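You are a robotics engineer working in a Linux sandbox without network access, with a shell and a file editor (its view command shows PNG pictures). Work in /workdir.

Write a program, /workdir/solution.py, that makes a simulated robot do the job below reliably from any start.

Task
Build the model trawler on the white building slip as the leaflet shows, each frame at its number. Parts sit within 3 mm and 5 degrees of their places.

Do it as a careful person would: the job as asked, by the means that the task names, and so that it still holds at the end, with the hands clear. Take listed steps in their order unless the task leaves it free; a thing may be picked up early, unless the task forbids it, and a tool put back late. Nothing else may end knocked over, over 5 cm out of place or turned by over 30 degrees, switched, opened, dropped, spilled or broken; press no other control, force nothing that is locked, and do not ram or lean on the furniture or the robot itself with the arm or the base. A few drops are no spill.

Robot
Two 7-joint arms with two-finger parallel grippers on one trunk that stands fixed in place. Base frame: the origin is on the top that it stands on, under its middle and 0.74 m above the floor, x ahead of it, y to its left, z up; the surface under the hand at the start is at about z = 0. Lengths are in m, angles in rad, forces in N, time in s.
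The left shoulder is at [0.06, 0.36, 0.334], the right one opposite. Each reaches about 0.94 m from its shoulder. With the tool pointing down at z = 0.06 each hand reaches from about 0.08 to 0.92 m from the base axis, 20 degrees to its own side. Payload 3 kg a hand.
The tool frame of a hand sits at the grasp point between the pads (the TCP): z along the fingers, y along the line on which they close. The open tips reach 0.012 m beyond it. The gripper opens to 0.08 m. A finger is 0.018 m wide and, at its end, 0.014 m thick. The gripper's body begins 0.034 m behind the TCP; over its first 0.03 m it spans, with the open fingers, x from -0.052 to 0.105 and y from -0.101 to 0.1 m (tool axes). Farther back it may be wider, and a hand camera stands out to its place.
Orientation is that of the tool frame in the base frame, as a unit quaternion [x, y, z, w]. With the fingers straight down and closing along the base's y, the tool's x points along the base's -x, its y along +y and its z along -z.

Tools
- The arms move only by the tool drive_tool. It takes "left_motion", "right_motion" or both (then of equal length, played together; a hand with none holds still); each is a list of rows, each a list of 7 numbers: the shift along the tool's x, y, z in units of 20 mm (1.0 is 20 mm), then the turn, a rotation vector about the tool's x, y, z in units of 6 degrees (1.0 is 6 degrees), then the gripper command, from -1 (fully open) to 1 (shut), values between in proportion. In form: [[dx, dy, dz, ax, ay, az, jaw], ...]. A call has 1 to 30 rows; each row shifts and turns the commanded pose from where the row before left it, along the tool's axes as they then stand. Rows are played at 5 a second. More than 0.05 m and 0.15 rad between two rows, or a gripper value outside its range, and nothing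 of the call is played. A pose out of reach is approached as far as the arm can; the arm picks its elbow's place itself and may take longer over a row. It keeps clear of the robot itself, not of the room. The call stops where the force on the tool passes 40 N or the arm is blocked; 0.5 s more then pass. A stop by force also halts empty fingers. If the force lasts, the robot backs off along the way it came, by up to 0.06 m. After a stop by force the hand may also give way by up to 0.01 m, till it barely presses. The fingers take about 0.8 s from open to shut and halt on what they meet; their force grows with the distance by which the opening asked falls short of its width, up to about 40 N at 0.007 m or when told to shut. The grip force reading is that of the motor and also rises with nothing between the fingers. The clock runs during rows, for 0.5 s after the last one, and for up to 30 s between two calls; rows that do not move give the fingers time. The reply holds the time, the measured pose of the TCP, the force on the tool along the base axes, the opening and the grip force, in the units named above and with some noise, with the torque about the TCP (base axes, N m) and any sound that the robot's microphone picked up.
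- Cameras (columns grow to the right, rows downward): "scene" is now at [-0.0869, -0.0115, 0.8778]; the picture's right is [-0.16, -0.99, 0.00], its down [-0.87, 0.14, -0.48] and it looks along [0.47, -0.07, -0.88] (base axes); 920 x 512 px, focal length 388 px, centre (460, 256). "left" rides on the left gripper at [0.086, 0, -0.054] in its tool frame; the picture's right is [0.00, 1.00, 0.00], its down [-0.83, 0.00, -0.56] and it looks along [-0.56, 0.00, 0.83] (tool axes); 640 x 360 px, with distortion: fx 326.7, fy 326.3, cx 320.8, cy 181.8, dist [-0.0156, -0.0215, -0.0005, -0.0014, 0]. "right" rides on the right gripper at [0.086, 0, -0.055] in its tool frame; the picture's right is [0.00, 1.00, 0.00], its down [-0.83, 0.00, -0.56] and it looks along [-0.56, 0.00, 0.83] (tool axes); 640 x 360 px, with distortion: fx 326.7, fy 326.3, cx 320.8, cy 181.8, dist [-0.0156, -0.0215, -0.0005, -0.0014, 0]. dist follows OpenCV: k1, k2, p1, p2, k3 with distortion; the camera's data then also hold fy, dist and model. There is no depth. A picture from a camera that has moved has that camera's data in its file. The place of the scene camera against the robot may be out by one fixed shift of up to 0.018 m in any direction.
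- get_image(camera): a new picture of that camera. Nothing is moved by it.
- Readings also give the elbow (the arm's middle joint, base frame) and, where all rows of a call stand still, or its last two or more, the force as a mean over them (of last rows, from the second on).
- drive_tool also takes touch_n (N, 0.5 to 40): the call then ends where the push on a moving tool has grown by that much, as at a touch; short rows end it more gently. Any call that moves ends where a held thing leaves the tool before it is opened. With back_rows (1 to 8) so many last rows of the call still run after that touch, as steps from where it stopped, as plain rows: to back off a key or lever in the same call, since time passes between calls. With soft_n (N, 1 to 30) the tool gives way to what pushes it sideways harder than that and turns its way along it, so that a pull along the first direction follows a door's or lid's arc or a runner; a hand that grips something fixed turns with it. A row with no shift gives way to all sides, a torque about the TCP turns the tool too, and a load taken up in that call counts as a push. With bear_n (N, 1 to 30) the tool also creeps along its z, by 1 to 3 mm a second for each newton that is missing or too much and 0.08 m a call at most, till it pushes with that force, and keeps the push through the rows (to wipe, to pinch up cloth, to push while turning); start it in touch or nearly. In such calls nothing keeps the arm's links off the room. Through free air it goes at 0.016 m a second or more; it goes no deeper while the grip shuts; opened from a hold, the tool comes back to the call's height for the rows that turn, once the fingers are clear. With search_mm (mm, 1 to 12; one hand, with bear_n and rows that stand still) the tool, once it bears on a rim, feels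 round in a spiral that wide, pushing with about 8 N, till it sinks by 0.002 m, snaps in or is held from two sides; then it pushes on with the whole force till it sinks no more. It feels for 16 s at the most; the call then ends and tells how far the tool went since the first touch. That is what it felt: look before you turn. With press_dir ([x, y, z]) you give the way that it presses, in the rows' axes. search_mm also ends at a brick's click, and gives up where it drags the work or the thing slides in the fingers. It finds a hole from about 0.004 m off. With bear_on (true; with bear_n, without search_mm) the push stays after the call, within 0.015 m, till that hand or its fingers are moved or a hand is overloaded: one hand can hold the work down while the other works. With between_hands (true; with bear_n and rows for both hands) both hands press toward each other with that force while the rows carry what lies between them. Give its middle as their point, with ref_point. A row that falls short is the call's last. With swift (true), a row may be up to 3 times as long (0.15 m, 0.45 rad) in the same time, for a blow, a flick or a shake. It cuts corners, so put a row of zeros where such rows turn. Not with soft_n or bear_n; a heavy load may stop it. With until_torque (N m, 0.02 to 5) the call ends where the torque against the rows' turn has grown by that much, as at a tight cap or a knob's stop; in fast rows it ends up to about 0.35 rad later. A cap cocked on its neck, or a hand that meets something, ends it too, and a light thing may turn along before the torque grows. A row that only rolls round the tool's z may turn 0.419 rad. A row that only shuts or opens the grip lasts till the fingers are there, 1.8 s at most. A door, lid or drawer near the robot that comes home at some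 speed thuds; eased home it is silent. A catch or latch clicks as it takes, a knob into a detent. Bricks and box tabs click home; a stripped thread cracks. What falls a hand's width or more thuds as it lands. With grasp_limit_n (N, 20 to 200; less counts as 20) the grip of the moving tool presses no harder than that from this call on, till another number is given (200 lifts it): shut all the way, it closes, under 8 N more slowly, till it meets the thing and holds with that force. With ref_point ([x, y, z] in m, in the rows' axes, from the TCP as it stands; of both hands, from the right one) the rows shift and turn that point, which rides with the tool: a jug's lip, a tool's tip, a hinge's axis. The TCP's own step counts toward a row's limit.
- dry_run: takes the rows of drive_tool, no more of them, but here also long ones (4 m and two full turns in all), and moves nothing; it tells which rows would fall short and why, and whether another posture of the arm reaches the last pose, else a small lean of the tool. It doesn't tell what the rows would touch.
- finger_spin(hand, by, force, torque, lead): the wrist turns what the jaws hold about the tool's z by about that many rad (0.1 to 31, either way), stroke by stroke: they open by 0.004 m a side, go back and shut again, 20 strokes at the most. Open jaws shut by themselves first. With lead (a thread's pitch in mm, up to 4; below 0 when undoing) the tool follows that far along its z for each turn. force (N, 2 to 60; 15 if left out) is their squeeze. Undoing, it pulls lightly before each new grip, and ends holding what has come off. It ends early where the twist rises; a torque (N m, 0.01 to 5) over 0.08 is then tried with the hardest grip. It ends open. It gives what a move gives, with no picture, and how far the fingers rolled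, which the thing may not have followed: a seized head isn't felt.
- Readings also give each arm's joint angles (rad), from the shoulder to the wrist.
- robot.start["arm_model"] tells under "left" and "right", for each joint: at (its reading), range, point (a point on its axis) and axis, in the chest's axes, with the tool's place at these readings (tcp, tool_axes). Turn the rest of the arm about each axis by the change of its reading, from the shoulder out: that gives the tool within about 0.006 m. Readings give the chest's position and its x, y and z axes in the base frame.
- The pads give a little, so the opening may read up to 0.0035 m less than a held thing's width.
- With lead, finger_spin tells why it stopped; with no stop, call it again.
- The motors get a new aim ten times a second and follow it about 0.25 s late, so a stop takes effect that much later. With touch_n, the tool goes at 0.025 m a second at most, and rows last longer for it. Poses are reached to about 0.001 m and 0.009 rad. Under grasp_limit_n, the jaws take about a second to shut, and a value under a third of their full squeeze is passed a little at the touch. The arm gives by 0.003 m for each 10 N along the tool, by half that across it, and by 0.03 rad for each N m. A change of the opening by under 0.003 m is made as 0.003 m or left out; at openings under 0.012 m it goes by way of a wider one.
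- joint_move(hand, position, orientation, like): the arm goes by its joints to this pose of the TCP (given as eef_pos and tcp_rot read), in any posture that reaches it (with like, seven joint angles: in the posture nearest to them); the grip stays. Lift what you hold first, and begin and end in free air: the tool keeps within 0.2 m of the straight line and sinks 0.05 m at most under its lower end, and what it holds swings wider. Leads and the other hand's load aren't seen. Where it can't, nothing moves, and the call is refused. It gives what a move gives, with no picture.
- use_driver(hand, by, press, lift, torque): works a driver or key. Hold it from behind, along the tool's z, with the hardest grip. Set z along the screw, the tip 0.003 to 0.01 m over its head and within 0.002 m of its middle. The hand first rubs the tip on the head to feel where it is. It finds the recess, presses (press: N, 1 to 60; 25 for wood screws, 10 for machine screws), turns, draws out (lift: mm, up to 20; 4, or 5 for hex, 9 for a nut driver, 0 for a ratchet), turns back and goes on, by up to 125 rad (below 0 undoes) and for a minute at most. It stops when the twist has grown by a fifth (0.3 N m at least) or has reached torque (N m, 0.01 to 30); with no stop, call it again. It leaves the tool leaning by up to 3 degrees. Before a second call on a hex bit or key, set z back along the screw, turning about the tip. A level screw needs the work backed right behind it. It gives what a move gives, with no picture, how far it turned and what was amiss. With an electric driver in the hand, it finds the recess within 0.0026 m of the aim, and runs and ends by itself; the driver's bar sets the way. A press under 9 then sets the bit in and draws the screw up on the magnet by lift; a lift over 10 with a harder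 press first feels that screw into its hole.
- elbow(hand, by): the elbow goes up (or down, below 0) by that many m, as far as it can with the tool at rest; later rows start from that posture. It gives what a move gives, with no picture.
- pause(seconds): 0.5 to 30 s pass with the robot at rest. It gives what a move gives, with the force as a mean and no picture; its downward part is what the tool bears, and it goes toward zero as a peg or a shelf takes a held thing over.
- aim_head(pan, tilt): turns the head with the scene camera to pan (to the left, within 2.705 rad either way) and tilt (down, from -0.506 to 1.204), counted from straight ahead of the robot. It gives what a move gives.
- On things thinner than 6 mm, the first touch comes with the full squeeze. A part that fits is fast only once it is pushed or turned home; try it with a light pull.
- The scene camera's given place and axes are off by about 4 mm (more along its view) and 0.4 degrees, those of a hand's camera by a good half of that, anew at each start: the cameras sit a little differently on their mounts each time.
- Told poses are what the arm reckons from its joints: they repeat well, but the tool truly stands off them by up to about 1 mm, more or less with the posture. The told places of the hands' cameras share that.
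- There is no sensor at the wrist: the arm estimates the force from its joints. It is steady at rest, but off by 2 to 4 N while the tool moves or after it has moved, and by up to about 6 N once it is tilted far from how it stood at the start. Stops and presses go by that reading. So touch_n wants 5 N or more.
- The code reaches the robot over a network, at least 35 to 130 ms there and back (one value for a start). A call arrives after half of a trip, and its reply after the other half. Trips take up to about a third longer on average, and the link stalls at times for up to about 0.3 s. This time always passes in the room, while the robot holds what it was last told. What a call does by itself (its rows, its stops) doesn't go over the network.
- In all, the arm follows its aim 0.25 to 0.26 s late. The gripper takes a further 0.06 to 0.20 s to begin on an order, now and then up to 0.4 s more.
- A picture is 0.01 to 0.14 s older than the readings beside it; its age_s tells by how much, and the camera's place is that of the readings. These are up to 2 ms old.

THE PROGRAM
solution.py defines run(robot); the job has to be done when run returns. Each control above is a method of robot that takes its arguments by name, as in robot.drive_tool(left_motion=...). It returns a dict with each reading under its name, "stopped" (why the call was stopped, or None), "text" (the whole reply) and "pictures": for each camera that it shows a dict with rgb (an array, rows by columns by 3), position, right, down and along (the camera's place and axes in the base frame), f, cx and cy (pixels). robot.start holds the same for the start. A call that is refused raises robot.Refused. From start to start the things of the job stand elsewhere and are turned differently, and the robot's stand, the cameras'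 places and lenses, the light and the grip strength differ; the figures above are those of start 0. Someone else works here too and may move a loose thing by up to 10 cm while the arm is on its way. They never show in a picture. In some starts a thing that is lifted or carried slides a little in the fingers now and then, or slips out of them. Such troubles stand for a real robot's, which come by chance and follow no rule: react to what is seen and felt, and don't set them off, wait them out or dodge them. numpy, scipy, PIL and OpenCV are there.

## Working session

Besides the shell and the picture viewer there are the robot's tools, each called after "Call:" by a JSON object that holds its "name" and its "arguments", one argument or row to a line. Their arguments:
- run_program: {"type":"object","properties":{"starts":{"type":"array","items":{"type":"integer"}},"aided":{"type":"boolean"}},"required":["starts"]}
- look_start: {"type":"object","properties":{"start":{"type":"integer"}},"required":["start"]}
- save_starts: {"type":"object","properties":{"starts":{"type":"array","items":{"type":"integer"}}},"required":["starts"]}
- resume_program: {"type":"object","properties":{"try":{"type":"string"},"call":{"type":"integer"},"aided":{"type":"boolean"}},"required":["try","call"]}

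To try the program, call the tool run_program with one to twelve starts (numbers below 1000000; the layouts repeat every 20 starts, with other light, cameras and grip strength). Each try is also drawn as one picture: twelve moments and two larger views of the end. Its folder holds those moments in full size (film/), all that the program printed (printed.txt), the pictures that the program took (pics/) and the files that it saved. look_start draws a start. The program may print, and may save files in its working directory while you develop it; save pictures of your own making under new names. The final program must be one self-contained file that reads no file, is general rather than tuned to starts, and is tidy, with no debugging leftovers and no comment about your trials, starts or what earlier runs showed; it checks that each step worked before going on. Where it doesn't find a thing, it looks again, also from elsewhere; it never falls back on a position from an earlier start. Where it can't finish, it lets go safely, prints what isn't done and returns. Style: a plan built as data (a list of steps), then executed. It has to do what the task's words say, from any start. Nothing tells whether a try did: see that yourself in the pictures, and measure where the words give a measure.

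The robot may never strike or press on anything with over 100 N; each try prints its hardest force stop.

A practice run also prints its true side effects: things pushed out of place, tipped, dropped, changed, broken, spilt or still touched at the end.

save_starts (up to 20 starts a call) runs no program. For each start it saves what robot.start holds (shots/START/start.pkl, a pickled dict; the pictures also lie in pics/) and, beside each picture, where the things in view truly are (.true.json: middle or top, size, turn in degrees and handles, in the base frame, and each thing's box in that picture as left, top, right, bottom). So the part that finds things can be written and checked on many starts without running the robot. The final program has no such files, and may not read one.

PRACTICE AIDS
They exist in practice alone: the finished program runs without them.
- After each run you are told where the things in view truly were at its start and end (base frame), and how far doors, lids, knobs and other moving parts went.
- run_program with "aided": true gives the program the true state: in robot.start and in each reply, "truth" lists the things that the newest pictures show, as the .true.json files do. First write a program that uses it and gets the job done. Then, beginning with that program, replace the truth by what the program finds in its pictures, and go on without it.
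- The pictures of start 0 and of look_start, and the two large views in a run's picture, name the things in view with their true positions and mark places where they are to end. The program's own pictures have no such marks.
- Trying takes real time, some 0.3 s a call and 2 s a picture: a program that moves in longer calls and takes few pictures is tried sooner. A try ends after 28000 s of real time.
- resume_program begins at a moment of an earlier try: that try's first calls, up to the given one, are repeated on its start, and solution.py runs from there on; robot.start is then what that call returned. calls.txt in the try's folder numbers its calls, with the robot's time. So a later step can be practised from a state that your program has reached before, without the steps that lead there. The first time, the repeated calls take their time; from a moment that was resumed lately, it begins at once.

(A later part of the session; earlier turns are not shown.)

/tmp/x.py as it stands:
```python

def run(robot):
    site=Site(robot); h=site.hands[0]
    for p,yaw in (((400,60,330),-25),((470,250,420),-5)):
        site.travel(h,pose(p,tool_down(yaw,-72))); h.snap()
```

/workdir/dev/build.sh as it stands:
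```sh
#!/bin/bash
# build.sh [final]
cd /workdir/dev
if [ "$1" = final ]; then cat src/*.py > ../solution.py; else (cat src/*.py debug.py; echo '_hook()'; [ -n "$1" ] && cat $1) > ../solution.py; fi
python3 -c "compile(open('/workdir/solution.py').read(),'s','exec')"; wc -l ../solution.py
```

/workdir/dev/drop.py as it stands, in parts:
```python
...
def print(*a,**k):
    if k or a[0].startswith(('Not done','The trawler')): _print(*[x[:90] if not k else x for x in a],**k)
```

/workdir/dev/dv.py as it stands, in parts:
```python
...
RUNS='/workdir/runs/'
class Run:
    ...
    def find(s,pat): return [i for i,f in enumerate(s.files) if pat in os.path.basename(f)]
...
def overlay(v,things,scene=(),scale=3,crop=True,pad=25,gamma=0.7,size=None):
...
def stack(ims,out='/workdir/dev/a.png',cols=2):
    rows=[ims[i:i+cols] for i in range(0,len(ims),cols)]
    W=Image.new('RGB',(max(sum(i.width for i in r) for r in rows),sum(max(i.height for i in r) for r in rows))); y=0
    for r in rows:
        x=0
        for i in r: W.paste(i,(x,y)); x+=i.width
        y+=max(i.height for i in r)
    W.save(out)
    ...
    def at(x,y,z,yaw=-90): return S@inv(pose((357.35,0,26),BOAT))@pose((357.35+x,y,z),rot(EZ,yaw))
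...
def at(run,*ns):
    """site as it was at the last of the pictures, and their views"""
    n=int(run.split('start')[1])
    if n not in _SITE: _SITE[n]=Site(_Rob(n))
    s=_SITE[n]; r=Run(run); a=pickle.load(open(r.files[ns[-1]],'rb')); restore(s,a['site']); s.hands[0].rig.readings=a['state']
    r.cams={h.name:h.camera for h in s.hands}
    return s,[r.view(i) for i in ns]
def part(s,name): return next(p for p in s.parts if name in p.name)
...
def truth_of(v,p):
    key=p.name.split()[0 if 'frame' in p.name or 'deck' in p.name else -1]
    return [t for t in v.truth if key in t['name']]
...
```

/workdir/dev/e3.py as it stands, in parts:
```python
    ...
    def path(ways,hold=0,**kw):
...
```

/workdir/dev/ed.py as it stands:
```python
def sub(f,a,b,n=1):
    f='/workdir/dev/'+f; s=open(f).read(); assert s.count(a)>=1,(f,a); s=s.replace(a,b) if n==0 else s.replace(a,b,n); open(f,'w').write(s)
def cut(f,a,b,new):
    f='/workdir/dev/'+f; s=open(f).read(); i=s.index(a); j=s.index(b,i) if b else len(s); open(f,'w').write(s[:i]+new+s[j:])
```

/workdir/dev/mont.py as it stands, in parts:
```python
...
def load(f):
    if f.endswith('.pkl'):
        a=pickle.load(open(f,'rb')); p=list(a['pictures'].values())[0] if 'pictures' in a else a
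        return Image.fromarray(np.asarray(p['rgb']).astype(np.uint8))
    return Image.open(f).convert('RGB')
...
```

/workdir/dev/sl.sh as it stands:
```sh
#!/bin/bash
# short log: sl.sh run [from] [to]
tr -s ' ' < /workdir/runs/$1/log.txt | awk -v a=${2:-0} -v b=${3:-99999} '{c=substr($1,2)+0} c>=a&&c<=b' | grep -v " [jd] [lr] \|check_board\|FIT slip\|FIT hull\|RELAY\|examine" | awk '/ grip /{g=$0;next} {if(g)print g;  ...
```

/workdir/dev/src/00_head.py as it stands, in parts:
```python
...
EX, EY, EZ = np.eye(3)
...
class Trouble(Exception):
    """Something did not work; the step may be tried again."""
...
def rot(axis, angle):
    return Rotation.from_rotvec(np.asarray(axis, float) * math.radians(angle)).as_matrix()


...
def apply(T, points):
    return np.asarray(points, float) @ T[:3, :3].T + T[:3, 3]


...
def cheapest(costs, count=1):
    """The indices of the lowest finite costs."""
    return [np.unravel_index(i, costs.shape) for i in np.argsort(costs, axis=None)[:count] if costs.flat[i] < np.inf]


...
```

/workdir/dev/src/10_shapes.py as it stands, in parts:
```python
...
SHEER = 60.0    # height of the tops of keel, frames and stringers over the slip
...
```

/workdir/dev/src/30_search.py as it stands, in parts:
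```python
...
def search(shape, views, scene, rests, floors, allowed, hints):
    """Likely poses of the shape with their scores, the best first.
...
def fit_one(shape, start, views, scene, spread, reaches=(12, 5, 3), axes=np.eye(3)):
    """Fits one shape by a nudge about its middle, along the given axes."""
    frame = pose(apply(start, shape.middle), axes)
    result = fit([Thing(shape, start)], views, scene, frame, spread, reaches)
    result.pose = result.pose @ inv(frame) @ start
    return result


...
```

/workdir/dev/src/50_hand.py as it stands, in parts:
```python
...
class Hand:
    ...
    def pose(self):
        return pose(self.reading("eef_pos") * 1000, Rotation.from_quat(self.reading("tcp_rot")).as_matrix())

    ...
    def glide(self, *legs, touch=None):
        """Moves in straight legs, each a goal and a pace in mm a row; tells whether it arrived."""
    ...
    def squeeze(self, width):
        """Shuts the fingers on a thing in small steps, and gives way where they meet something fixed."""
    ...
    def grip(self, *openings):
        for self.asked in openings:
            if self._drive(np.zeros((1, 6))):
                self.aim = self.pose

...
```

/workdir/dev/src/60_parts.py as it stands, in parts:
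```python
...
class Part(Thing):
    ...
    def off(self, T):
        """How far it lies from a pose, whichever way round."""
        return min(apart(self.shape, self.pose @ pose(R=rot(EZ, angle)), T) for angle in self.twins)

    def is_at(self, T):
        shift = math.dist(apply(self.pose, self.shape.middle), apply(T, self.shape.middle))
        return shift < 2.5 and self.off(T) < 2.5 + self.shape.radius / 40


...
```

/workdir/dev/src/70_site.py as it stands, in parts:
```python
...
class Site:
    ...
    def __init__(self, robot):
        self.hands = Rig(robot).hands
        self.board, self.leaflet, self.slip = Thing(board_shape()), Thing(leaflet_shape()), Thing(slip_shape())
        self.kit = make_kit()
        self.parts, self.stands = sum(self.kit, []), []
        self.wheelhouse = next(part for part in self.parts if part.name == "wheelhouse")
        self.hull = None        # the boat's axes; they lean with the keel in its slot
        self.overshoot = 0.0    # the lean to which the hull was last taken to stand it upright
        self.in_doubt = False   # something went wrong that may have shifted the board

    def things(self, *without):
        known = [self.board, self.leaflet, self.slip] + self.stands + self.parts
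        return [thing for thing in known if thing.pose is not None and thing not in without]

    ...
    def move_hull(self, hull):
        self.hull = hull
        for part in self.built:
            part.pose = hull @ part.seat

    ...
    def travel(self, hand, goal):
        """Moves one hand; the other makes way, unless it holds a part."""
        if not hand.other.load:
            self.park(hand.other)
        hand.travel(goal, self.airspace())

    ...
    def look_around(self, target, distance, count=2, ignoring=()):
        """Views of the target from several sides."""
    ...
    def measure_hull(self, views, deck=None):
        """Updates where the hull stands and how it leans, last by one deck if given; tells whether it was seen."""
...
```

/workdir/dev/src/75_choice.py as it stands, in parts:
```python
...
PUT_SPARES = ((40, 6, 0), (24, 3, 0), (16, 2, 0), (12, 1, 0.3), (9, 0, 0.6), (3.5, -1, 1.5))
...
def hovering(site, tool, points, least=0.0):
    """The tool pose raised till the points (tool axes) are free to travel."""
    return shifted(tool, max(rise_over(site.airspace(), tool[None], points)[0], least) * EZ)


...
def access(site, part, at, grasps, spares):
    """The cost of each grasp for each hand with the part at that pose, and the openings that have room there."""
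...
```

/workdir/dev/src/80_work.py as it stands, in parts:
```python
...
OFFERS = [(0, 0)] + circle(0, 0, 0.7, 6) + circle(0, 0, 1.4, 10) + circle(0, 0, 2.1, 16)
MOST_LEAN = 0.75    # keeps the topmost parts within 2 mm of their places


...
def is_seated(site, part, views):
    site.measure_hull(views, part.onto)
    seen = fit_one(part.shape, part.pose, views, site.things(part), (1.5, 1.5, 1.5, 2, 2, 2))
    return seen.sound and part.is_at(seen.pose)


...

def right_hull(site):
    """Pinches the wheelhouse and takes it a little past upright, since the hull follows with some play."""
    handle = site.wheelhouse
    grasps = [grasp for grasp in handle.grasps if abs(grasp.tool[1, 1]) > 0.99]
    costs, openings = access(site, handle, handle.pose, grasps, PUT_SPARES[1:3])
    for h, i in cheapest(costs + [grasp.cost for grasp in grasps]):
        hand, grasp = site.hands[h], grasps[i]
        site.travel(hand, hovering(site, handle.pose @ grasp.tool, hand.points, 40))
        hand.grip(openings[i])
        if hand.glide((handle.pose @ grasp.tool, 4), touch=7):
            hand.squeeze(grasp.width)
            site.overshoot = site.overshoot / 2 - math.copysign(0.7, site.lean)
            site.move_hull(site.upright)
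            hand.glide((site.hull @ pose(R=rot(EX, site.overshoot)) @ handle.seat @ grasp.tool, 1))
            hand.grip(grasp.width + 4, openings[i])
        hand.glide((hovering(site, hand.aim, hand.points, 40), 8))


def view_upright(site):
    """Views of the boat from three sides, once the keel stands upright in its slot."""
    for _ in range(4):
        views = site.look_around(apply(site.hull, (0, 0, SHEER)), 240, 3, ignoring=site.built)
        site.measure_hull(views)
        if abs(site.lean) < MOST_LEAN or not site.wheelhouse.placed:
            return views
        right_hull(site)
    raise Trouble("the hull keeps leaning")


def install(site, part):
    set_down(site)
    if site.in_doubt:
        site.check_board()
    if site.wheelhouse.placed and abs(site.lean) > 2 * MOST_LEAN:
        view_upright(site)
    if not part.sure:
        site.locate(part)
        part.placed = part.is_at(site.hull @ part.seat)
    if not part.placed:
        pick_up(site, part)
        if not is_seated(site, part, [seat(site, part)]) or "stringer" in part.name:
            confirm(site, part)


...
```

```bash
cd /workdir/dev; cat mkx.sh x1.py mkres.py; ls ../runs/033_start213/state_* | tail -12;  ls ../runs/033_start217/state_* | tail -5; tr -s ' ' < ../runs/033_start213/log.txt | awk '{c=substr($1,2)+0} c>=499&&c<=520' | cut -c1-150
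```

```text
#!/bin/bash
# mkx.sh run snap extra.py 'python line'
cd /workdir/dev; (cat $3; echo "$4") > /tmp/x.py; python3 mkres.py $1 $2 99 /tmp/x.py
python3 - <<'E'
import re
s=open('/workdir/solution.py').read(); b=re.search(r"b64decode\((b'.*?')\)",s).group(1); open('/workdir/solution.py','w').write(s+f'\n_BLOB={b}\n')
E

def run(robot):
    d,st=_pk.loads(zlib.decompress(base64.b64decode(_BLOB)))
    for k,v in st.items(): robot.start.setdefault(k,v)
    site=Site(robot); _restore(site,d)
    for h in site.hands: h.aim=h.pose; h.asked=h.opening
    wh=next(p for p in site.parts if p.onto); mast=site.parts[-1]
    def report(tag,views):
        site.measure_hull(views); site.measure_hull(views)
        f=lambda p:fit_one(p.shape,p.pose,views,site.things(p),(1.5,1.5,1.5,2,2,2))
        out=f"{tag}: lean {site.lean:.2f}"
        for p in (site.parts[-4],site.parts[-3],wh,mast):
            r=f(p); U=site.upright@p.seat
            out+=f" | {p.name[:4]} dx {(apply(r.pose,p.shape.middle)-apply(U,p.shape.middle))[0]:.1f} roll {rotvec((r.pose@inv(U))[:3,:3])[1]:.1f}"
        print(out,'T',[(t['name'][-5:],round(t['centre'][0]*1000,1),t.get('tilt')) for t in _D['truth'] if any(k in t['name'] for k in('keel','wheelh','mast'))])
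    def look(tag): report(tag,site.look_around(apply(site.hull,(0,0,SHEER)),240,2,ignoring=site.built))
    look('start'); robot.pause(seconds=30); look('30s')
    def rock(seq):
        grasps=[g for g in wh.grasps if abs(g.tool[1,1])>0.99]
        costs,openings=access(site,wh,wh.pose,grasps,PUT_SPARES[:2])
        (h,i),=cheapest(costs+[g.cost for g in grasps]); hand=site.hands[h]; g=grasps[i]
        site.travel(hand,hovering(site,wh.pose@g.tool,hand.points,40)); hand.grip(54)
        hand.glide((wh.pose@g.tool,4),touch=7); hand.squeeze(g.width)
        sign=np.sign(site.lean); up=site.upright
        for a in seq: hand.glide((up@pose(R=rot(EX,-sign*a))@wh.seat@g.tool,1))
        print('rock',seq,'F',hand.reading('contact_force'),'err',(hand.pose-hand.aim)[:3,3].round(1))
        site.move_hull(up)
        hand.grip(g.width+4,60); hand.glide((hovering(site,hand.aim,hand.points,40),8))
        look('  after')
    for seq in SEQS: rock(seq)
    robot.pause(seconds=30); look('30s')
"""mkres.py run snap|sCALL [steps] [extra.py]: solution.py that goes on from that picture (or state file)"""
import sys,pickle,glob,base64,os,zlib
run,n=sys.argv[1:3]; steps=int(sys.argv[3]) if len(sys.argv)>3 else 99
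if n[0]=='s': call=int(n[1:]); site=pickle.load(open(f'/workdir/runs/{run}/state_{call:03d}.pk','rb'))
else:
    a=pickle.load(open(glob.glob(f'/workdir/runs/{run}/{int(n):03d}_*.pkl')[0],'rb')); site,call=a['site'],a['call']-1
st=pickle.load(open(f"/workdir/shots/{int(run.split('start')[1])%20}/start.pkl",'rb'))
blob=base64.b64encode(zlib.compress(pickle.dumps((site,{k:st[k] for k in('arm_model','chest position','chest axes')}))))
open('/tmp/res.py','w').write(f'''
import base64,zlib
def run(robot):
    d,st=_pk.loads(zlib.decompress(base64.b64decode({blob!r})))
    for k,v in st.items(): robot.start.setdefault(k,v)
    _D['calls']={call}
    site=Site(robot); _restore(site,d); site.in_doubt=True
    plan=[s for s in make_plan(site)[2:] if not (s.arguments and s.arguments[0].placed)]
    plan.sort(key=lambda s:(s.stage,bool(s.arguments) and s.arguments[0].sure))
    left=carry_out(site,plan[:{steps}])+carry_out(site,[Step(0,"take the hands away",clear_hands)])
    print([s.title for s in left])
'''+(open(sys.argv[4]).read() if len(sys.argv)>4 else ''))
os.system('/workdir/dev/build.sh /tmp/res.py'); print('resume',run,'call',call)
os.system(f"grep -m1 -A1 '^ *{call}[ :.]' /workdir/runs/{run}/calls.txt | cut -c1-100")
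../runs/033_start213/state_235.pk
../runs/033_start213/state_263.pk
../runs/033_start213/state_290.pk
../runs/033_start213/state_317.pk
../runs/033_start213/state_339.pk
../runs/033_start213/state_377.pk
../runs/033_start213/state_467.pk
../runs/033_start213/state_567.pk
../runs/033_start213/state_675.pk
../runs/033_start213/state_783.pk
../runs/033_start213/state_891.pk
../runs/033_start213/state_948.pk
../runs/033_start217/state_344.pk
../runs/033_start217/state_370.pk
../runs/033_start217/state_393.pk
../runs/033_start217/state_493.pk
../runs/033_start217/state_550.pk
#499 t803 SNAP 83 right view_upright 
#499 t803 FIT slip s0.95 m0.84 n346 d [ 0.06 0.36 -0.01 0. -0.01 0.03] [ 357.4 -100.3 25.8] yaw -89.9 tilt 0.1
#499 t803 FIT hull s0.69 m0.65 n2035 d [ 0.09 -0.22 -0.07 0.98 0.04 -0.04] [ 357.2 -100.3 25.8] yaw -89.9 tilt 0.9
#499 t803 >> right_hull
#500 t808 j r [355.3 -49.8 174.9] err [0.5 0.1 0.3] [0.3 0.2 0.2] F [-2. -1.5 1.8] w80.0 
#501 t809 grip (np.float64(64.0),) 64.1 0.0 F [-1.8 -1.3 1.7]
#502 t812 dT r [355.3 -49.8 134.9] err [0.3 0.1 0. ] [ 0.1 -0.3 0.1] F [-1.1 -1.8 1.1] w64.1 
#503 t813 grip (np.float64(60.5),) 60.0 0.0 F [-1. -1.8 1.1]
#504 t814 grip (np.float64(57.0),) 57.1 0.0 F [-1.1 -1.8 1. ]
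#505 t816 grip (np.float64(53.5),) 53.9 0.1 F [-1. -1.8 1. ]
#506 t817 grip (np.float64(50.0),) 49.9 0.0 F [-1.1 -1.8 1. ]
#507 t818 grip (np.float64(46.5),) 46.1 0.2 F [-1.1 -1.8 1. ]
#508 t819 grip (np.float64(43.0),) 42.9 0.1 F [-1. -2. 0.2]
#509 t820 grip (np.float64(39.5),) 39.4 24.2 F [-1. -1.9 0.5]
#510 t821 grip (np.float64(36.0),) 39.4 24.4 F [-1. -1.8 0.4]
#511 t822 grip (np.float64(32.5),) 39.4 24.6 F [-1. -2. 0.4]
#512 t823 grip (np.float64(29.0),) 39.4 25.3 F [-1. -1.9 0.3]
#513 t824 grip (np.float64(25.5),) 39.4 25.6 F [-1. -2. 0.4]
#514 t825 d r [359.4 -49.8 134.9] err [ 0.3 -0. 0.3] [0. 0.1 0.2] F [-1.5 -0.6 0. ] w39.4 
#516 t827 grip (44, np.float64(64.0)) 64.4 0.1 F [-1.4 -0.7 -0.1]
#517 t829 d r [359.4 -49.8 174.9] err [-0.1 -0.5 0. ] [0. 0.1 0.2] F [-0.9 -1. -1.1] w64.4 
#518 t830 j r [ 357.2 -135.9 234.4] err [-0.2 0.1 0.4] [ 0.1 -0.1 -0.2] F [-1.3 0. 0.9] w64.4 
#519 t832 grip (80.0,) 80.0 0.0 F [-1.3 -0.5 1.2]
#520 t832 SNAP 84 right view_upright 
```

```bash
cd /workdir/dev; sed -i "s/look('start'); robot.pause(seconds=30); look('30s')/look('start')/" x1.py; ./mkx.sh 033_start213 s783 x1.py 'SEQS=[(4.2,-0.5)]*2+[(4.6,-0.3)]*2+[(3.8,-0.3)]*2'
```

```text
2471 ../solution.py
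783 1209.9 s drive_tool
784 1211.4 s joint_move
resume 033_start213 call 783
```

Call:
{"name": "resume_program", "arguments": {
  "try": "033_start213",
  "call": 783,
  "aided": true
}}

```text
start 213: the program ran to its end; ended at 1452 s after 143 calls; force stops 0; side effects: none; picture: runs/034_start213/film.png
truly, at the start (base frame, m): plywood keel middle [0.269, -0.117, 0.044], turned -90.0 degrees; hull frame middle [0.357, 0.16, 0.042], turned 0.0 degrees; hull frame middle [0.297, -0.38, 0.038], turned 0.0 degrees; hull frame middle [0.477, 0.16, 0.036], turned 0.0 degrees; hull frame middle [0.417, -0.38, 0.036], turned 0.0 degrees; hull frame middle [0.297, 0.16, 0.036], turned 0.0 degrees; hull frame middle [0.357, -0.38, 0.036], turned 0.0 degrees; hull frame middle [0.417, 0.16, 0.037], turned 0.0 degrees; brown stringer middle [0.217, 0.025, 0.02], turned -90.0 degrees; brown stringer middle [0.217, -0.245, 0.02], turned -90.0 degrees; aft deck middle [0.475, -0.01, 0.031], turned -90.0 degrees; fore deck middle [0.475, -0.209, 0.02], turned -90.0 degrees; trawler wheelhouse middle [0.477, -0.505, 0.025], turned 148.0 degrees; trawler mast middle [0.487, -0.425, 0.055], turned -90.0 degrees; leaflet middle [0.644, -0.068, 0.133], turned -89.0 degrees; building slip middle [0.357, -0.1, 0.023], turned -90.0 degrees
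truly, at the end (base frame, m): plywood keel middle [0.357, -0.117, 0.06], turned -90.0 degrees; hull frame middle [0.357, -0.07, 0.062], turned 90.0 degrees; hull frame middle [0.357, -0.11, 0.062], turned -89.0 degrees; aft deck middle [0.357, -0.032, 0.107], turned -90.0 degrees; fore deck middle [0.357, -0.194, 0.096], turned -90.0 degrees; trawler wheelhouse middle [0.357, -0.05, 0.123], turned -90.0 degrees; trawler mast middle [0.357, -0.213, 0.134], turned 19.0 degrees; building slip middle [0.357, -0.1, 0.023], turned -90.0 degrees; trawler kit board middle [0.357, -0.11, 0.025], turned -90.0 degrees; leaflet middle [0.644, -0.068, 0.133], turned -89.0 degrees
start: lean 2.05 | aft  dx -2.8 roll -2.3 | fore dx -2.5 roll -2.2 | whee dx -3.6 roll -3.0 | mast dx -4.5 roll -4.0 T [(' keel', 356.0, 2), ('house', 353.0, 2), (' mast', 352.0, 3)]
rock (4.2, -0.5) F [ 1.  -0.6 -0.5] err [0.5 0.1 0.3]
  after: lean 0.48 | aft  dx -0.6 roll -0.3 | fore dx -0.5 roll -0.1 | whee dx -0.9 roll 0.7 | mast dx -0.9 roll -0.4 T [(' keel', 357.0, 0), ('house', 356.0, 0), (' mast', 356.0, 0)]
rock (4.2, -0.5) F [0.6 0.5 0.5] err [0.2 0.4 0.2]
  after: lean 0.55 | aft  dx -0.5 roll -0.2 | fore dx -0.6 roll -0.1 | whee dx -1.1 roll 0.1 | mast dx 1.3 roll 3.0 T [(' keel', 357.0, 0), ('house', 356.0, 0), (' mast', 358.0, 3)]
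rock (4.6, -0.3) F [-0.1  0.1  0.4] err [ 0.9  0.6 -0.3]
  after: lean 0.07 | aft  dx -0.0 roll -0.2 | fore dx -0.1 roll 0.1 | whee dx -0.1 roll 0.3 | mast dx -0.0 roll -0.3 T [(' keel', 357.0, 0), ('house', 357.0, 0), (' mast', 357.0, 0)]
rock (4.6, -0.3) F [-0.6  0.5  0. ] err [ 0.8  0.3 -0. ]
  after: lean -0.36 | aft  dx 0.6 roll 0.4 | fore dx 0.2 roll 0.4 | whee dx 0.8 roll 0.6 | mast dx -0.1 roll -0.2 T [(' keel', 357.0, 0), ('house', 358.0, 0), (' mast', 357.0, 0)]
rock (3.8, -0.3) F [-1.8 -0.4  0.1] err [-0.4 -0.2 -0.3]
  after: lean 0.45 | aft  dx -0.6 roll -0.4 | fore dx -0.5 roll -0.3 | whee dx -0.6 roll -0.1 | mast dx -0.8 roll -0.4 T [(' keel', 357.0, 0), ('house', 357.0, 0), (' mast', 357.0, 0)]
rock (3.8, -0.3) F [-0.6  0.5  1.2] err [0.5 0.2 0.1]
  after: lean -0.06 | aft  dx 0.4 roll 0.2 | fore dx -0.0 roll 0.2 | whee dx 0.5 roll -0.4 | mast dx 0.2 roll -0.1 T [(' keel', 357.0, 0), ('house', 357.0, 0), (' mast', 357.0, 0)]
30s: lean 0.09 | aft  dx 0.2 roll 0.1 | fore dx -0.2 roll 0.3 | whee dx 0.2 roll -0.4 | mast dx 0.1 roll -0.4 T [(' keel', 357.0, 0), ('house', 357.0, 0), (' mast', 357.0, 0)]
```

```bash
cd /workdir/dev; ./mkx.sh 033_start217 s493 x1.py 'SEQS=[(4.2,-0.4)]*6'; ls ../runs/033_start1014/state_* ../runs/033_start1007/state_* ../runs/033_start1011/state_* | awk -F/ '{print $3,$4}' | sort | awk '{a[$1]=a[$1]" "$2} END{for(k in a) print k, substr(a[k],length(a[k])-40)}'
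```

```text
2471 ../solution.py
493 769.8 s drive_tool
494 771.3 s joint_move
resume 033_start217 call 493
033_start1011 pk state_385.pk state_416.pk state_423.pk
033_start1014 pk state_363.pk state_387.pk state_394.pk
033_start1007 pk state_376.pk state_399.pk state_406.pk
```

Call:
{"name": "resume_program", "arguments": {
  "try": "033_start217",
  "call": 493,
  "aided": true
}}

```text
start 217: the program ran to its end; ended at 993 s after 136 calls; force stops 0; side effects: none; picture: runs/035_start217/film.png
truly, at the start (base frame, m): plywood keel middle [0.269, 0.083, 0.044], turned -90.0 degrees; hull frame middle [0.357, 0.36, 0.042], turned 0.0 degrees; hull frame middle [0.297, -0.18, 0.038], turned 0.0 degrees; hull frame middle [0.477, 0.36, 0.036], turned 0.0 degrees; hull frame middle [0.417, -0.18, 0.036], turned 0.0 degrees; hull frame middle [0.297, 0.36, 0.036], turned 0.0 degrees; hull frame middle [0.357, -0.18, 0.036], turned 0.0 degrees; hull frame middle [0.417, 0.36, 0.037], turned 0.0 degrees; brown stringer middle [0.217, 0.225, 0.02], turned -90.0 degrees; brown stringer middle [0.217, -0.045, 0.02], turned -90.0 degrees; aft deck middle [0.475, 0.19, 0.031], turned -90.0 degrees; fore deck middle [0.475, -0.009, 0.02], turned -90.0 degrees; trawler wheelhouse middle [0.441, -0.286, 0.029], turned -166.0 degrees; trawler mast middle [0.487, -0.225, 0.055], turned -90.0 degrees; leaflet middle [0.642, 0.09, 0.133], turned -90.0 degrees; building slip middle [0.357, 0.1, 0.023], turned -90.0 degrees
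truly, at the end (base frame, m): plywood keel middle [0.357, 0.082, 0.06], turned -90.0 degrees; hull frame middle [0.357, 0.21, 0.068], turned -90.0 degrees; hull frame middle [0.357, 0.169, 0.064], turned 90.0 degrees; hull frame middle [0.357, 0.129, 0.062], turned -90.0 degrees; hull frame middle [0.357, 0.09, 0.062], turned 90.0 degrees; aft deck middle [0.358, 0.166, 0.107], turned -90.0 degrees; fore deck middle [0.357, 0.005, 0.096], turned -90.0 degrees; trawler wheelhouse middle [0.358, 0.148, 0.123], turned -90.0 degrees; trawler mast middle [0.36, -0.015, 0.134], turned -37.0 degrees; building slip middle [0.357, 0.1, 0.023], turned -90.0 degrees; trawler kit board middle [0.357, 0.09, 0.025], turned -90.0 degrees; leaflet middle [0.642, 0.09, 0.133], turned -90.0 degrees
start: lean 1.13 | aft  dx -1.7 roll -1.1 | fore dx -1.5 roll -1.2 | whee dx -1.3 roll -0.2 | mast dx -2.6 roll -0.6 T [(' keel', 356.0, 1), ('house', 355.0, 1), (' mast', 355.0, 1)]
rock (4.2, -0.4) F [ 1.4 -1.2  0.3] err [-0.5 -0.  -0.1]
  after: lean 0.60 | aft  dx -0.6 roll -0.8 | fore dx -1.2 roll -0.9 | whee dx -0.8 roll 0.6 | mast dx -1.7 roll -0.9 T [(' keel', 357.0, 0), ('house', 356.0, 0), (' mast', 355.0, 1)]
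rock (4.2, -0.4) F [ 1.3 -0.6  1.2] err [0.4 0.1 0.2]
  after: lean 0.50 | aft  dx -0.2 roll -0.4 | fore dx -0.6 roll -0.3 | whee dx -0.3 roll 0.6 | mast dx -1.2 roll -0.4 T [(' keel', 357.0, 0), ('house', 357.0, 0), (' mast', 356.0, 0)]
rock (4.2, -0.4) F [ 1.3 -1.9  0.9] err [ 0.3  0.5 -0.2]
  after: lean 0.41 | aft  dx -0.3 roll -0.3 | fore dx -0.5 roll -0.2 | whee dx -0.3 roll 1.0 | mast dx -1.1 roll -0.1 T [(' keel', 357.0, 0), ('house', 357.0, 0), (' mast', 356.0, 0)]
rock (4.2, -0.4) F [ 1.7 -1.6 -0.5] err [0.1 0.1 0.2]
  after: lean 0.32 | aft  dx -0.3 roll -0.3 | fore dx -0.4 roll -0.2 | whee dx -0.4 roll 0.9 | mast dx -1.0 roll 0.0 T [(' keel', 357.0, 0), ('house', 356.0, 0), (' mast', 356.0, 0)]
rock (4.2, -0.4) F [ 0.9 -2.3  0.5] err [-0.1  0.2 -0.1]
  after: lean 0.43 | aft  dx -0.6 roll -0.4 | fore dx -0.6 roll -0.1 | whee dx -0.2 roll 0.2 | mast dx -1.1 roll -0.1 T [(' keel', 357.0, 0), ('house', 357.0, 0), (' mast', 356.0, 0)]
rock (4.2, -0.4) F [ 2.3 -1.1  0.2] err [ 0.6  0.  -0.1]
  after: lean -0.62 | aft  dx 1.0 roll 0.3 | fore dx 0.6 roll 0.5 | whee dx 1.1 roll 1.6 | mast dx 1.4 roll 2.1 T [(' keel', 357.0, 1), ('house', 358.0, 1), (' mast', 360.0, 5)]
30s: lean -0.58 | aft  dx 1.0 roll 0.3 | fore dx 0.5 roll 0.5 | whee dx 1.0 roll 1.6 | mast dx 2.2 roll 3.9 T [(' keel', 357.0, 1), ('house', 358.0, 1), (' mast', 360.0, 5)]
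```

```bash
cd /workdir/dev; export OMP_NUM_THREADS=1 OPENBLAS_NUM_THREADS=1; cat > g2.py <<'E'
import glob,pickle,os,numpy as np
for d in sorted(glob.glob('/workdir/runs/0[123]*')):
    fs=sorted(glob.glob(d+'/[0-9]*.pkl'))
    if not fs or not os.path.exists(d+'/printed.txt') or 'is built' not in open(d+'/printed.txt').read(): continue
    T={}
    for f in fs[-4:]:
        for t in pickle.load(open(f,'rb')).get('truth',[]): T[t['name']]=t
    if 'trawler mast' not in T: continue
    s=np.array(T['building slip']['centre'])*1000
    print(os.path.basename(d),*[(k[-5:],(np.array(T[k]['centre'])*1000-s-n)[:2].round().astype(int).tolist(),T[k].get('tilt',0)) for k,n in(('plywood keel',(0,-17.5,0)),('trawler wheelhouse',(0,50,0)),('trawler mast',(0,-113,0)))])
E
python3 g2.py | tr -d "'(),"; cat > g3.py <<'E'
exec(open('/workdir/dev/dv.py').read())
r=Run('035_start217'); n=len(r.files)
s,vs=at('035_start217',n-4,n-3,n-2,n-1); m=s.parts[-1]
stack([overlay(v,[m],s.things(m),size=(450,400)) for v in vs],cols=4)
E
python3 g3.py
```

```text
013_start17  keel [0 0] 0 house [1 0] 0  mast [1 -1] 0
013_start4  keel [0 0] 0 house [-1 0] 0  mast [0 0] 0
014_start1  keel [0 0] 0 house [-1 0] 0  mast [-2 0] 0
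014_start13  keel [1 0] 1 house [2 0] 1  mast [1 1] 1
014_start15  keel [0 0] 1 house [1 0] 1  mast [1 0] 1
014_start16  keel [0 0] 0 house [0 0] 0  mast [-1 0] 0
014_start2  keel [0 0] 0 house [0 -1] 0  mast [0 1] 0
014_start3  keel [0 0] 0 house [0 0] 0  mast [0 0] 0
014_start5  keel [0 0] 0 house [1 0] 0  mast [0 0] 0
015_start20  keel [0 0] 0 house [1 0] 0  mast [1 0] 0
015_start24  keel [0 0] 0 house [-1 0] 0  mast [0 0] 0
015_start27  keel [0 0] 0 house [0 0] 0  mast [-1 1] 0
015_start28  keel [0 0] 1 house [-1 0] 1  mast [-1 1] 1
015_start29  keel [0 0] 0 house [-1 0] 0  mast [-1 0] 0
015_start30  keel [0 0] 0 house [-1 0] 0  mast [0 1] 0
015_start31  keel [0 0] 0 house [0 0] 0  mast [-1 1] 0
015_start32  keel [-1 0] 0 house [-1 0] 0  mast [-1 0] 0
015_start34  keel [0 0] 0 house [0 0] 0  mast [-1 0] 0
015_start38  keel [0 0] 0 house [0 0] 0  mast [-1 0] 0
015_start39  keel [0 0] 1 house [-1 0] 1  mast [-2 1] 1
026_start101  keel [0 0] 0 house [1 -1] 0  mast [0 0] 0
026_start102  keel [0 0] 0 house [0 0] 0  mast [1 0] 0
026_start103  keel [0 0] 0 house [0 -1] 0  mast [0 0] 0
026_start105  keel [0 0] 0 house [0 -2] 0  mast [0 0] 0
026_start108  keel [0 0] 0 house [0 0] 0  mast [0 1] 0
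026_start110  keel [0 0] 0 house [0 0] 0  mast [0 0] 0
026_start112  keel [-1 0] 0 house [-1 -2] 0  mast [-1 0] 0
026_start113  keel [0 0] 0 house [-1 0] 0  mast [-1 0] 0
026_start115  keel [0 0] 0 house [-1 0] 0  mast [-1 1] 0
026_start116  keel [0 0] 0 house [-1 0] 0  mast [-1 -1] 0
026_start117  keel [-1 0] 0 house [-1 -1] 0  mast [-2 0] 0
026_start26  keel [0 0] 0 house [1 0] 0  mast [1 0] 0
028_start1002  keel [0 0] 0 house [0 -1] 0  mast [1 -1] 0
028_start1006  keel [0 0] 0 house [0 0] 0  mast [0 1] 0
028_start1011  keel [0 0] 0 house [0 -1] 0  mast [0 -1] 0
028_start1018  keel [0 0] 0 house [-1 -1] 0  mast [-1 -1] 0
028_start1019  keel [0 0] 0 house [0 0] 0  mast [0 -1] 0
033_start1007  keel [0 0] 0 house [-1 -1] 0  mast [0 1] 0
033_start1011  keel [0 0] 0 house [0 0] 0  mast [-1 0] 0
033_start1014  keel [-1 0] 1 house [-1 -1] 1  mast [-2 0] 1
033_start1019  keel [0 0] 0 house [0 0] 0  mast [0 0] 0
033_start205  keel [0 0] 0 house [-1 -1] 0  mast [-1 0] 0
033_start208  keel [0 0] 0 house [-1 0] 0  mast [0 0] 0
033_start210  keel [0 0] 0 house [0 0] 0  mast [0 0] 0
033_start212  keel [0 0] 0 house [0 0] 0  mast [0 1] 0
033_start213  keel [0 0] 0 house [0 0] 0  mast [-1 0] 0
033_start215  keel [0 0] 0 house [-1 0] 0  mast [-1 0] 0
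033_start216  keel [-1 0] 0 house [-1 0] 0  mast [-1 0] 0
033_start217  keel [-1 0] 0 house [-1 -2] 0  mast [-1 0] 0
```

View /workdir/dev/a.png

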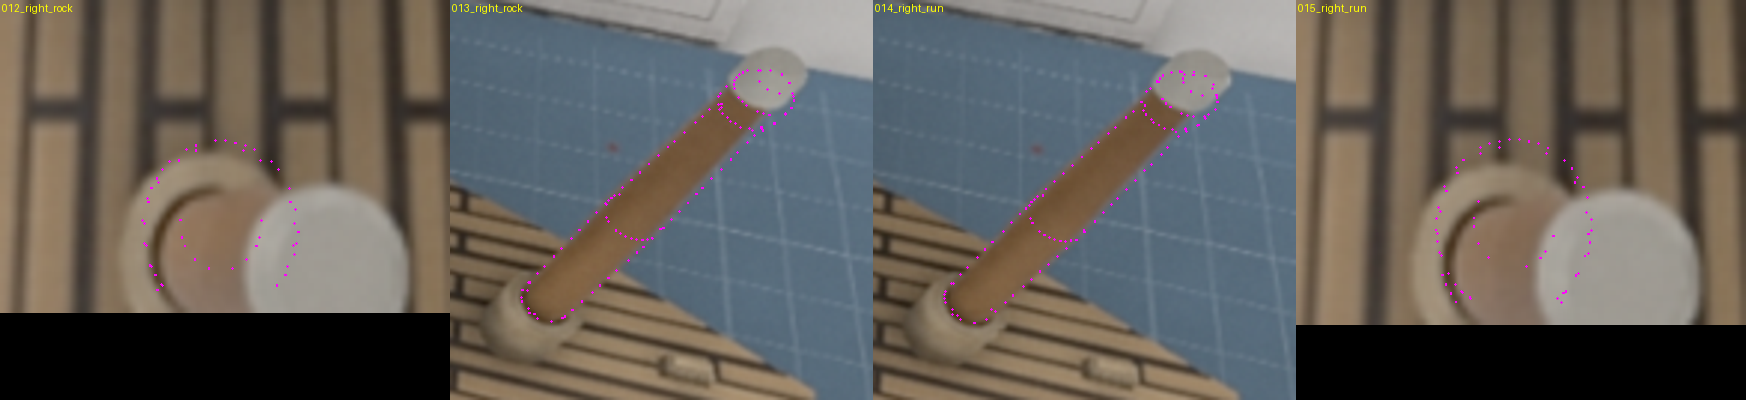

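```bash
cd /workdir/dev; export OMP_NUM_THREADS=1 OPENBLAS_NUM_THREADS=1; cat > g3.py <<'E'
exec(open('/workdir/dev/dv.py').read())
cases=[('035_start217',(12,13)),('035_start217',(14,15)),('035_start217',(10,11)),('034_start213',(4,5)),('034_start213',(0,1)),('034_start213',(6,7))]
for run in ['033_start%d'%n for n in (1007,1011,1014,1019,205,208,210,212,213,215,216,217)]:
    r=Run(run); k=r.find('view_upright')[-3:]; cases.append((run,k))
for run,ns in cases:
    s,vs=at(run,*ns); m=s.parts[-1]; s.measure_hull(vs,m.onto); out=f"{run} lean {s.lean:.2f} T{truth_of(vs[-1],m)[0].get('tilt',0) if truth_of(vs[-1],m) else '?'}"
    for sp,re in (((1.5,1.5,1.5,2,2,2),(12,5,3)),((1.5,1.5,1.5,3,3,2),(24,8,3)),((2,2,1.5,3,3,2),(24,12,5,3))):
      out+=' |'
      for k in range(2):
        f=fit_one(m.shape,m.pose,vs,s.things(m),sp,re)
        out+=f" s{f.support:.2f} off{m.off(f.pose):.1f} t{math.degrees(math.acos(f.pose[2,2])):.1f} {'Y' if f.sound and m.is_at(f.pose) else 'N'}"
    print(out)
E
python3 g3.py
```

```text
035_start217 lean -0.60 T5 | s0.45 off1.7 t2.2 Y s0.45 off1.7 t2.2 Y | s0.69 off6.1 t5.9 N s0.67 off6.3 t6.1 N | s0.66 off6.6 t6.3 N s0.70 off6.5 t6.2 N
035_start217 lean -0.61 T5 | s0.40 off1.9 t2.3 N s0.41 off2.0 t2.3 N | s0.71 off6.5 t6.2 N s0.65 off6.5 t6.1 N | s0.71 off6.5 t6.1 N s0.67 off6.6 t6.2 N
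035_start217 lean 0.30 T0 | s0.71 off0.9 t0.3 Y s0.69 off0.7 t0.1 Y | s0.73 off0.6 t0.1 Y s0.70 off0.6 t0.1 Y | s0.71 off0.8 t0.2 Y s0.69 off1.0 t0.4 Y
034_start213 lean 0.55 T3 | s0.59 off5.3 t3.5 N s0.60 off5.1 t3.4 N | s0.65 off5.3 t3.2 N s0.67 off5.3 t3.5 N | s0.65 off5.3 t3.2 N s0.62 off5.3 t3.3 N
034_start213 lean 2.05 T3 | s0.65 off2.2 t3.6 Y s0.63 off2.0 t3.6 Y | s0.67 off2.1 t3.7 Y s0.67 off2.1 t3.9 Y | s0.66 off2.2 t3.6 Y s0.66 off2.3 t4.1 Y
034_start213 lean 0.08 T0 | s0.75 off1.3 t0.2 Y s0.69 off1.2 t0.2 Y | s0.71 off1.1 t0.4 Y s0.72 off1.1 t0.2 Y | s0.72 off1.0 t0.0 Y s0.74 off1.1 t0.1 Y
033_start1007 lean 0.00 T0 | s0.70 off1.1 t0.5 Y s0.71 off1.2 t0.5 Y | s0.70 off1.3 t0.7 Y s0.71 off1.3 t0.8 Y | s0.69 off1.4 t0.9 Y s0.69 off1.5 t0.7 Y
033_start1011 lean 0.41 T0 | s0.76 off1.0 t0.6 Y s0.76 off1.0 t0.6 Y | s0.76 off0.9 t0.6 Y s0.75 off1.0 t0.6 Y | s0.76 off1.1 t0.6 Y s0.75 off1.0 t0.6 Y
033_start1014 lean 0.64 T1 | s0.75 off1.2 t0.3 Y s0.73 off1.2 t0.4 Y | s0.72 off1.1 t0.5 Y s0.74 off1.1 t0.4 Y | s0.76 off1.2 t0.4 Y s0.74 off1.1 t0.5 Y
033_start1019 lean -0.05 T0 | s0.74 off1.2 t0.1 Y s0.75 off1.1 t0.1 Y | s0.74 off1.3 t0.1 Y s0.73 off0.9 t0.3 Y | s0.73 off1.0 t0.3 Y s0.73 off1.3 t0.1 Y
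033_start205 lean 0.38 T0 | s0.74 off1.2 t1.0 Y s0.75 off1.2 t1.0 Y | s0.74 off1.2 t1.0 Y s0.75 off1.2 t1.0 Y | s0.73 off1.2 t1.0 Y s0.75 off1.2 t1.0 Y
033_start208 lean 0.24 T0 | s0.69 off1.6 t0.9 Y s0.71 off0.7 t0.1 Y | s0.74 off1.2 t0.3 Y s0.68 off1.7 t0.9 Y | s0.78 off0.8 t0.1 Y s0.76 off1.0 t0.2 Y
033_start210 lean 0.34 T0 | s0.58 off1.2 t0.2 Y s0.61 off1.0 t0.2 Y | s0.57 off1.1 t0.2 Y s0.59 off1.1 t0.2 Y | s0.58 off1.2 t0.3 Y s0.58 off1.0 t0.3 Y
033_start212 lean -0.25 T0 | s0.72 off1.1 t0.1 Y s0.74 off1.1 t0.2 Y | s0.71 off1.0 t0.3 Y s0.71 off0.9 t0.3 Y | s0.71 off1.0 t0.3 Y s0.71 off1.3 t0.1 Y
033_start213 lean 0.15 T0 | s0.74 off0.9 t0.3 Y s0.75 off1.2 t0.2 Y | s0.75 off0.9 t0.2 Y s0.75 off0.9 t0.2 Y | s0.75 off1.0 t0.2 Y s0.72 off1.0 t0.3 Y
033_start215 lean 0.59 T0 | s0.62 off0.7 t0.2 Y s0.62 off0.7 t0.2 Y | s0.63 off0.7 t0.3 Y s0.63 off0.7 t0.2 Y | s0.62 off0.7 t0.2 Y s0.61 off0.7 t0.2 Y
033_start216 lean 0.59 T0 | s0.71 off0.6 t0.2 Y s0.71 off0.7 t0.2 Y | s0.70 off0.8 t0.3 Y s0.72 off0.7 t0.2 Y | s0.73 off0.7 t0.2 Y s0.72 off0.6 t0.2 Y
033_start217 lean 0.72 T0 | s0.65 off1.3 t0.2 Y s0.67 off1.3 t0.2 Y | s0.65 off1.4 t0.2 Y s0.62 off1.2 t0.3 Y | s0.64 off1.4 t0.2 Y s0.63 off1.1 t0.3 Y
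```

```bash
cd /workdir/dev; python3 - <<'E'
exec(open('/workdir/dev/ed.py').read())
cut('src/80_work.py','def right_hull(site):','def install(site, part):','''def right_hull(site):
    """Rocks the hull by its wheelhouse to the other side and back.

    That levers the keel's foot against the wall of its slot, which then keeps the hull from sinking back.
    """
    handle = site.wheelhouse
    grasps = [grasp for grasp in handle.grasps if abs(grasp.tool[1, 1]) > 0.99]
    costs, openings = access(site, handle, handle.pose, grasps, PUT_SPARES[1:3])
    for h, i in cheapest(costs + [grasp.cost for grasp in grasps]):
        hand, grasp = site.hands[h], grasps[i]
        site.travel(hand, hovering(site, handle.pose @ grasp.tool, hand.points, 40))
        hand.grip(openings[i])
        if hand.glide((handle.pose @ grasp.tool, 4), touch=7):
            hand.squeeze(grasp.width)
            for lean in np.sign(site.lean) * np.array([-FULL_LEAN, 0.3]):
                hand.glide((site.upright @ pose(R=rot(EX, lean)) @ handle.seat @ grasp.tool, 1))
            site.move_hull(site.upright)
            hand.grip(grasp.width + 4, openings[i])
        hand.glide((hovering(site, hand.aim, hand.points, 40), 8))


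def view_upright(site):
    """Views of the boat from three sides, once the keel stands upright in its slot."""
    for attempt in range(4):
        if attempt:
            right_hull(site)
        views = site.look_around(apply(site.hull, (0, 0, SHEER)), 240, 3, ignoring=site.built)
        site.measure_hull(views)
        if abs(site.lean) < MOST_LEAN:
            return views
    raise Trouble("the hull keeps leaning")


''')
sub('src/80_work.py','abs(site.lean) > 2 * MOST_LEAN','abs(site.lean) > MOST_LEAN')
sub('src/80_work.py','''MOST_LEAN = 0.75    # keeps the topmost parts within 2 mm of their places
''','''FULL_LEAN = 4.4     # the slot in the slip lets the keel lean this far
MOST_LEAN = 0.75    # keeps the topmost parts within 2 mm of their places
''')
sub('src/80_work.py','''    seen = fit_one(part.shape, part.pose, views, site.things(part), (1.5, 1.5, 1.5, 2, 2, 2))
''','''    tilt, reaches = (3, (24, 8, 3)) if part.onto else (2, (12, 5, 3))
    seen = fit_one(part.shape, part.pose, views, site.things(part), (1.5, 1.5, 1.5, tilt, tilt, 2), reaches)
''')
sub('src/70_site.py','''        self.overshoot = 0.0    # the lean to which the hull was last taken to stand it upright
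''','')
E
export OMP_NUM_THREADS=1 OPENBLAS_NUM_THREADS=1; cat > g4.py <<'E'
exec(open('/workdir/dev/dv.py').read())
import re
for run in [os.path.basename(d) for d in sorted(glob.glob(RUNS+'033_*')+glob.glob(RUNS+'028_*')+glob.glob(RUNS+'026_*'))][int(sys.argv[1])::2]:
    L=open(RUNS+run+'/log.txt').read().split('\n'); step=None; out=run
    for l in L:
        if '=== STEP' in l: step=l.split('STEP ')[1]
        m=re.search(r'SNAP (\d+) \w+ (\w+)',l)
        if m: last=(int(m.group(1)),m.group(2))
        if 'IS_SEATED' in l and step in('wheelhouse','mast') and last[1]=='seat':
            s,vs=at(run,last[0]); out+=f" | {step[:4]} was {l.split()[-1][0]} now {str(is_seated(s,part(s,step),vs))[0]}"
    print(out)
E
(python3 g4.py 0 > o0 & python3 g4.py 1 > o1; wait); cat o0 o1; ls ../runs/035_start217/*.pkl | tail -2
```

```text
026_start101 | whee was T now T | mast was T now T
026_start103 | whee was T now T | mast was T now T
026_start108 | whee was T now T | mast was T now T
026_start112 | whee was T now T | mast was T now T
026_start115 | whee was T now T | mast was T now T
026_start117 | whee was T now T | mast was T now T
028_start1002 | whee was T now T | mast was T now T
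028_start1007 | whee was T now T | mast was T now T
028_start1018 | whee was T now T | mast was T now T
033_start1007 | whee was T now T | mast was T now T
033_start1014 | whee was T now T | mast was T now T
033_start205 | whee was T now T | mast was T now T
033_start210 | whee was T now T | mast was T now T
033_start213 | whee was T now T | mast was T now T
033_start216 | whee was T now T | mast was F now F
026_start102 | whee was T now T | mast was T now T
026_start105 | whee was T now T | mast was T now T
026_start110 | whee was T now T | mast was T now T
026_start113 | whee was T now T | mast was T now T
026_start116 | whee was T now T | mast was T now T
026_start26 | whee was T now T | mast was T now T
028_start1006 | whee was T now T | mast was T now T
028_start1011 | whee was T now T | mast was T now T
028_start1019 | whee was T now T | mast was T now T
033_start1011 | whee was T now T | mast was T now T
033_start1019 | whee was T now T | mast was T now T
033_start208 | whee was T now T | mast was T now T
033_start212 | whee was T now T | mast was T now T
033_start215 | whee was T now T | mast was T now T
033_start217 | whee was T now T | mast was T now T
../runs/035_start217/014_right_run.pkl
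../runs/035_start217/015_right_run.pkl
```

```bash
cd /workdir/dev; tail -3 ../runs/035_start217/calls.txt; python3 mkres.py 035_start217 15; ./sl.sh 033_start216 380 500 150 | tail -42
```

```text
627 990.5 s get_image
628 993.3 s joint_move
629 993.3 s get_image
2444 ../solution.py
134 239.6 s drive_tool
135 240.5 s drive_tool
resume 035_start217 call 134
#388 t623 PLAN_PUT 49.0
#393 t631 SNAP 60 right seat TRUE mast d[-0.2 0. -1.2] yaw 76.0 tilt 1 
#393 t631 FIT fore deck s0.83 m0.88 n342 d [0.18 -0.16 -0.02 0. -0.02 0.08] [356.1 50.1 25.9] yaw -89.6 tilt 0.7
#394 t633 dT r [355.4 -63.7 188.7] err [-0.1 -0.5 0.] [0. 0.2 0.2] F [0.9 0.1 1.6] w7.2 
#395 t635 dT r [355.7 -63.6 166.2] err [0.1 0. 1.2] [0.2 0.2 0.2] F [2.2 0.3 3.] w7.2 
#395 t635 INSERT True
#395 t635 >> let_go
#397 t637 grip (np.float64(49.0),) 49.4 0.0 F [1.7 0.2 0.6]
#399 t639 SNAP 61 right seat TRUE mast d[9.1 0.4 -1.4] yaw 75.0 tilt 8 
#399 t639 FIT fore deck s0.77 m0.81 n330 d [0.24 -0.26 -0.06 0.01 -0.01 0.13] [356.3 50. 25.9] yaw -89.5 tilt 2.7
#399 t639 FIT mast s0.58 m0.95 n145 d [2.84 -0.6 0.18 0.17 4.8 -0.2] [365.2 -64.1 135.4] yaw -0.2 tilt 4.8
#399 t639 IS_SEATED False
#401 t642 grip (80.0,) 80.2 0.0 F [1.3 -1.3 -1.3]
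#402 t642 SNAP 62 right confirm TRUE mast d[3.6 0.5 -1.2] yaw 75.0 tilt 8 
#404 t644 SNAP 63 right confirm TRUE mast d[3.6 0.5 -1.2] yaw 75.0 tilt 8 
#404 t644 FIT fore deck s0.71 m0.87 n666 d [0.06 -0.11 -0.07 -0. 0.02 0.12] [356.3 50.3 25.9] yaw -89.5 tilt 2.7
#404 t644 FIT mast s0.65 m0.94 n208 d [2.66 0.46 -1.12 -0.22 5.38 -0.1] [365.2 -62.7 134.1] yaw -0.1 tilt 5.4
#404 t644 IS_SEATED False
#404 t644 !!TROUBLE the mast does not sit in its place
#404 t644 === STEP mast
#410 t653 SNAP 66 right view_upright TRUE mast d[3.5 0.2 -1.2] yaw 75.0 tilt 8 
#412 t656 SNAP 67 right view_upright TRUE mast d[3.5 0.2 -1.2] yaw 75.0 tilt 8 
#414 t659 SNAP 68 right view_upright TRUE mast d[3.5 0.2 -1.2] yaw 75.0 tilt 8 
#414 t659 >> right_hull
#419 t670 grip (np.float64(64.0),) 63.8 0.1 F [-0.2 -0.6 1.7]
#420 t673 dT l [362.6 101.2 134.8] err [-0.1 -0.1 -0.2] [0. 0.1 -0.1] F [-0.5 -0.8 0.9] w63.8 
#437 t694 grip (80.0,) 80.2 0.0 F [-0.5 0.3 -0.7]
#438 t694 SNAP 69 left view_upright TRUE mast d[-6.5 0.2 -1.2] yaw 75.0 tilt 0 
#440 t697 SNAP 70 left view_upright TRUE mast d[-6.5 0.2 -1.2] yaw 75.0 tilt 0 
#442 t701 SNAP 71 left view_upright TRUE mast d[-6.5 0.2 -1.2] yaw 75.0 tilt 0 
#446 t707 IDENT mast 1.2s s0.68 m0.96 n238 [355.3 -62.7 151.9] yaw -87.2 tilt 0.3 | s0.68 m0.96 n234 [355.3 -62.8 151.9] yaw -170.4 tilt 0.2 | s0.67 m
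#446 t707 === STEP inspect_boat
#448 t710 SNAP 74 left view_upright 
#450 t713 SNAP 75 left view_upright 
#452 t716 SNAP 76 left view_upright 
#452 t716 FIT aft deck s0.80 m0.89 n871 d [-0.36 -0.01 0.03 0. 0.01 0.06] [356.7 50.9 26.1] yaw -89.8 tilt 0.6
#452 t716 FIT wheelhouse s0.69 m0.79 n481 d [0.23 -0.98 1.06 1.37 -0.04 0.08] [355.7 100.6 124.] yaw 0.1 tilt 1.4
#452 t716 IS_SEATED True
#452 t716 FIT fore deck s0.78 m0.94 n886 d [0.35 0. -0.09 -0. 0.04 0.02] [356.7 50.2 25.9] yaw -89.9 tilt 0.6
#452 t716 FIT mast s0.71 m0.95 n263 d [-0.09 0.13 -0.01 0.15 0.49 -0.07] [355.7 -63.3 135.3] yaw -0.1 tilt 0.5
#452 t716 IS_SEATED True
#452 t716 === STEP clear_hands
```

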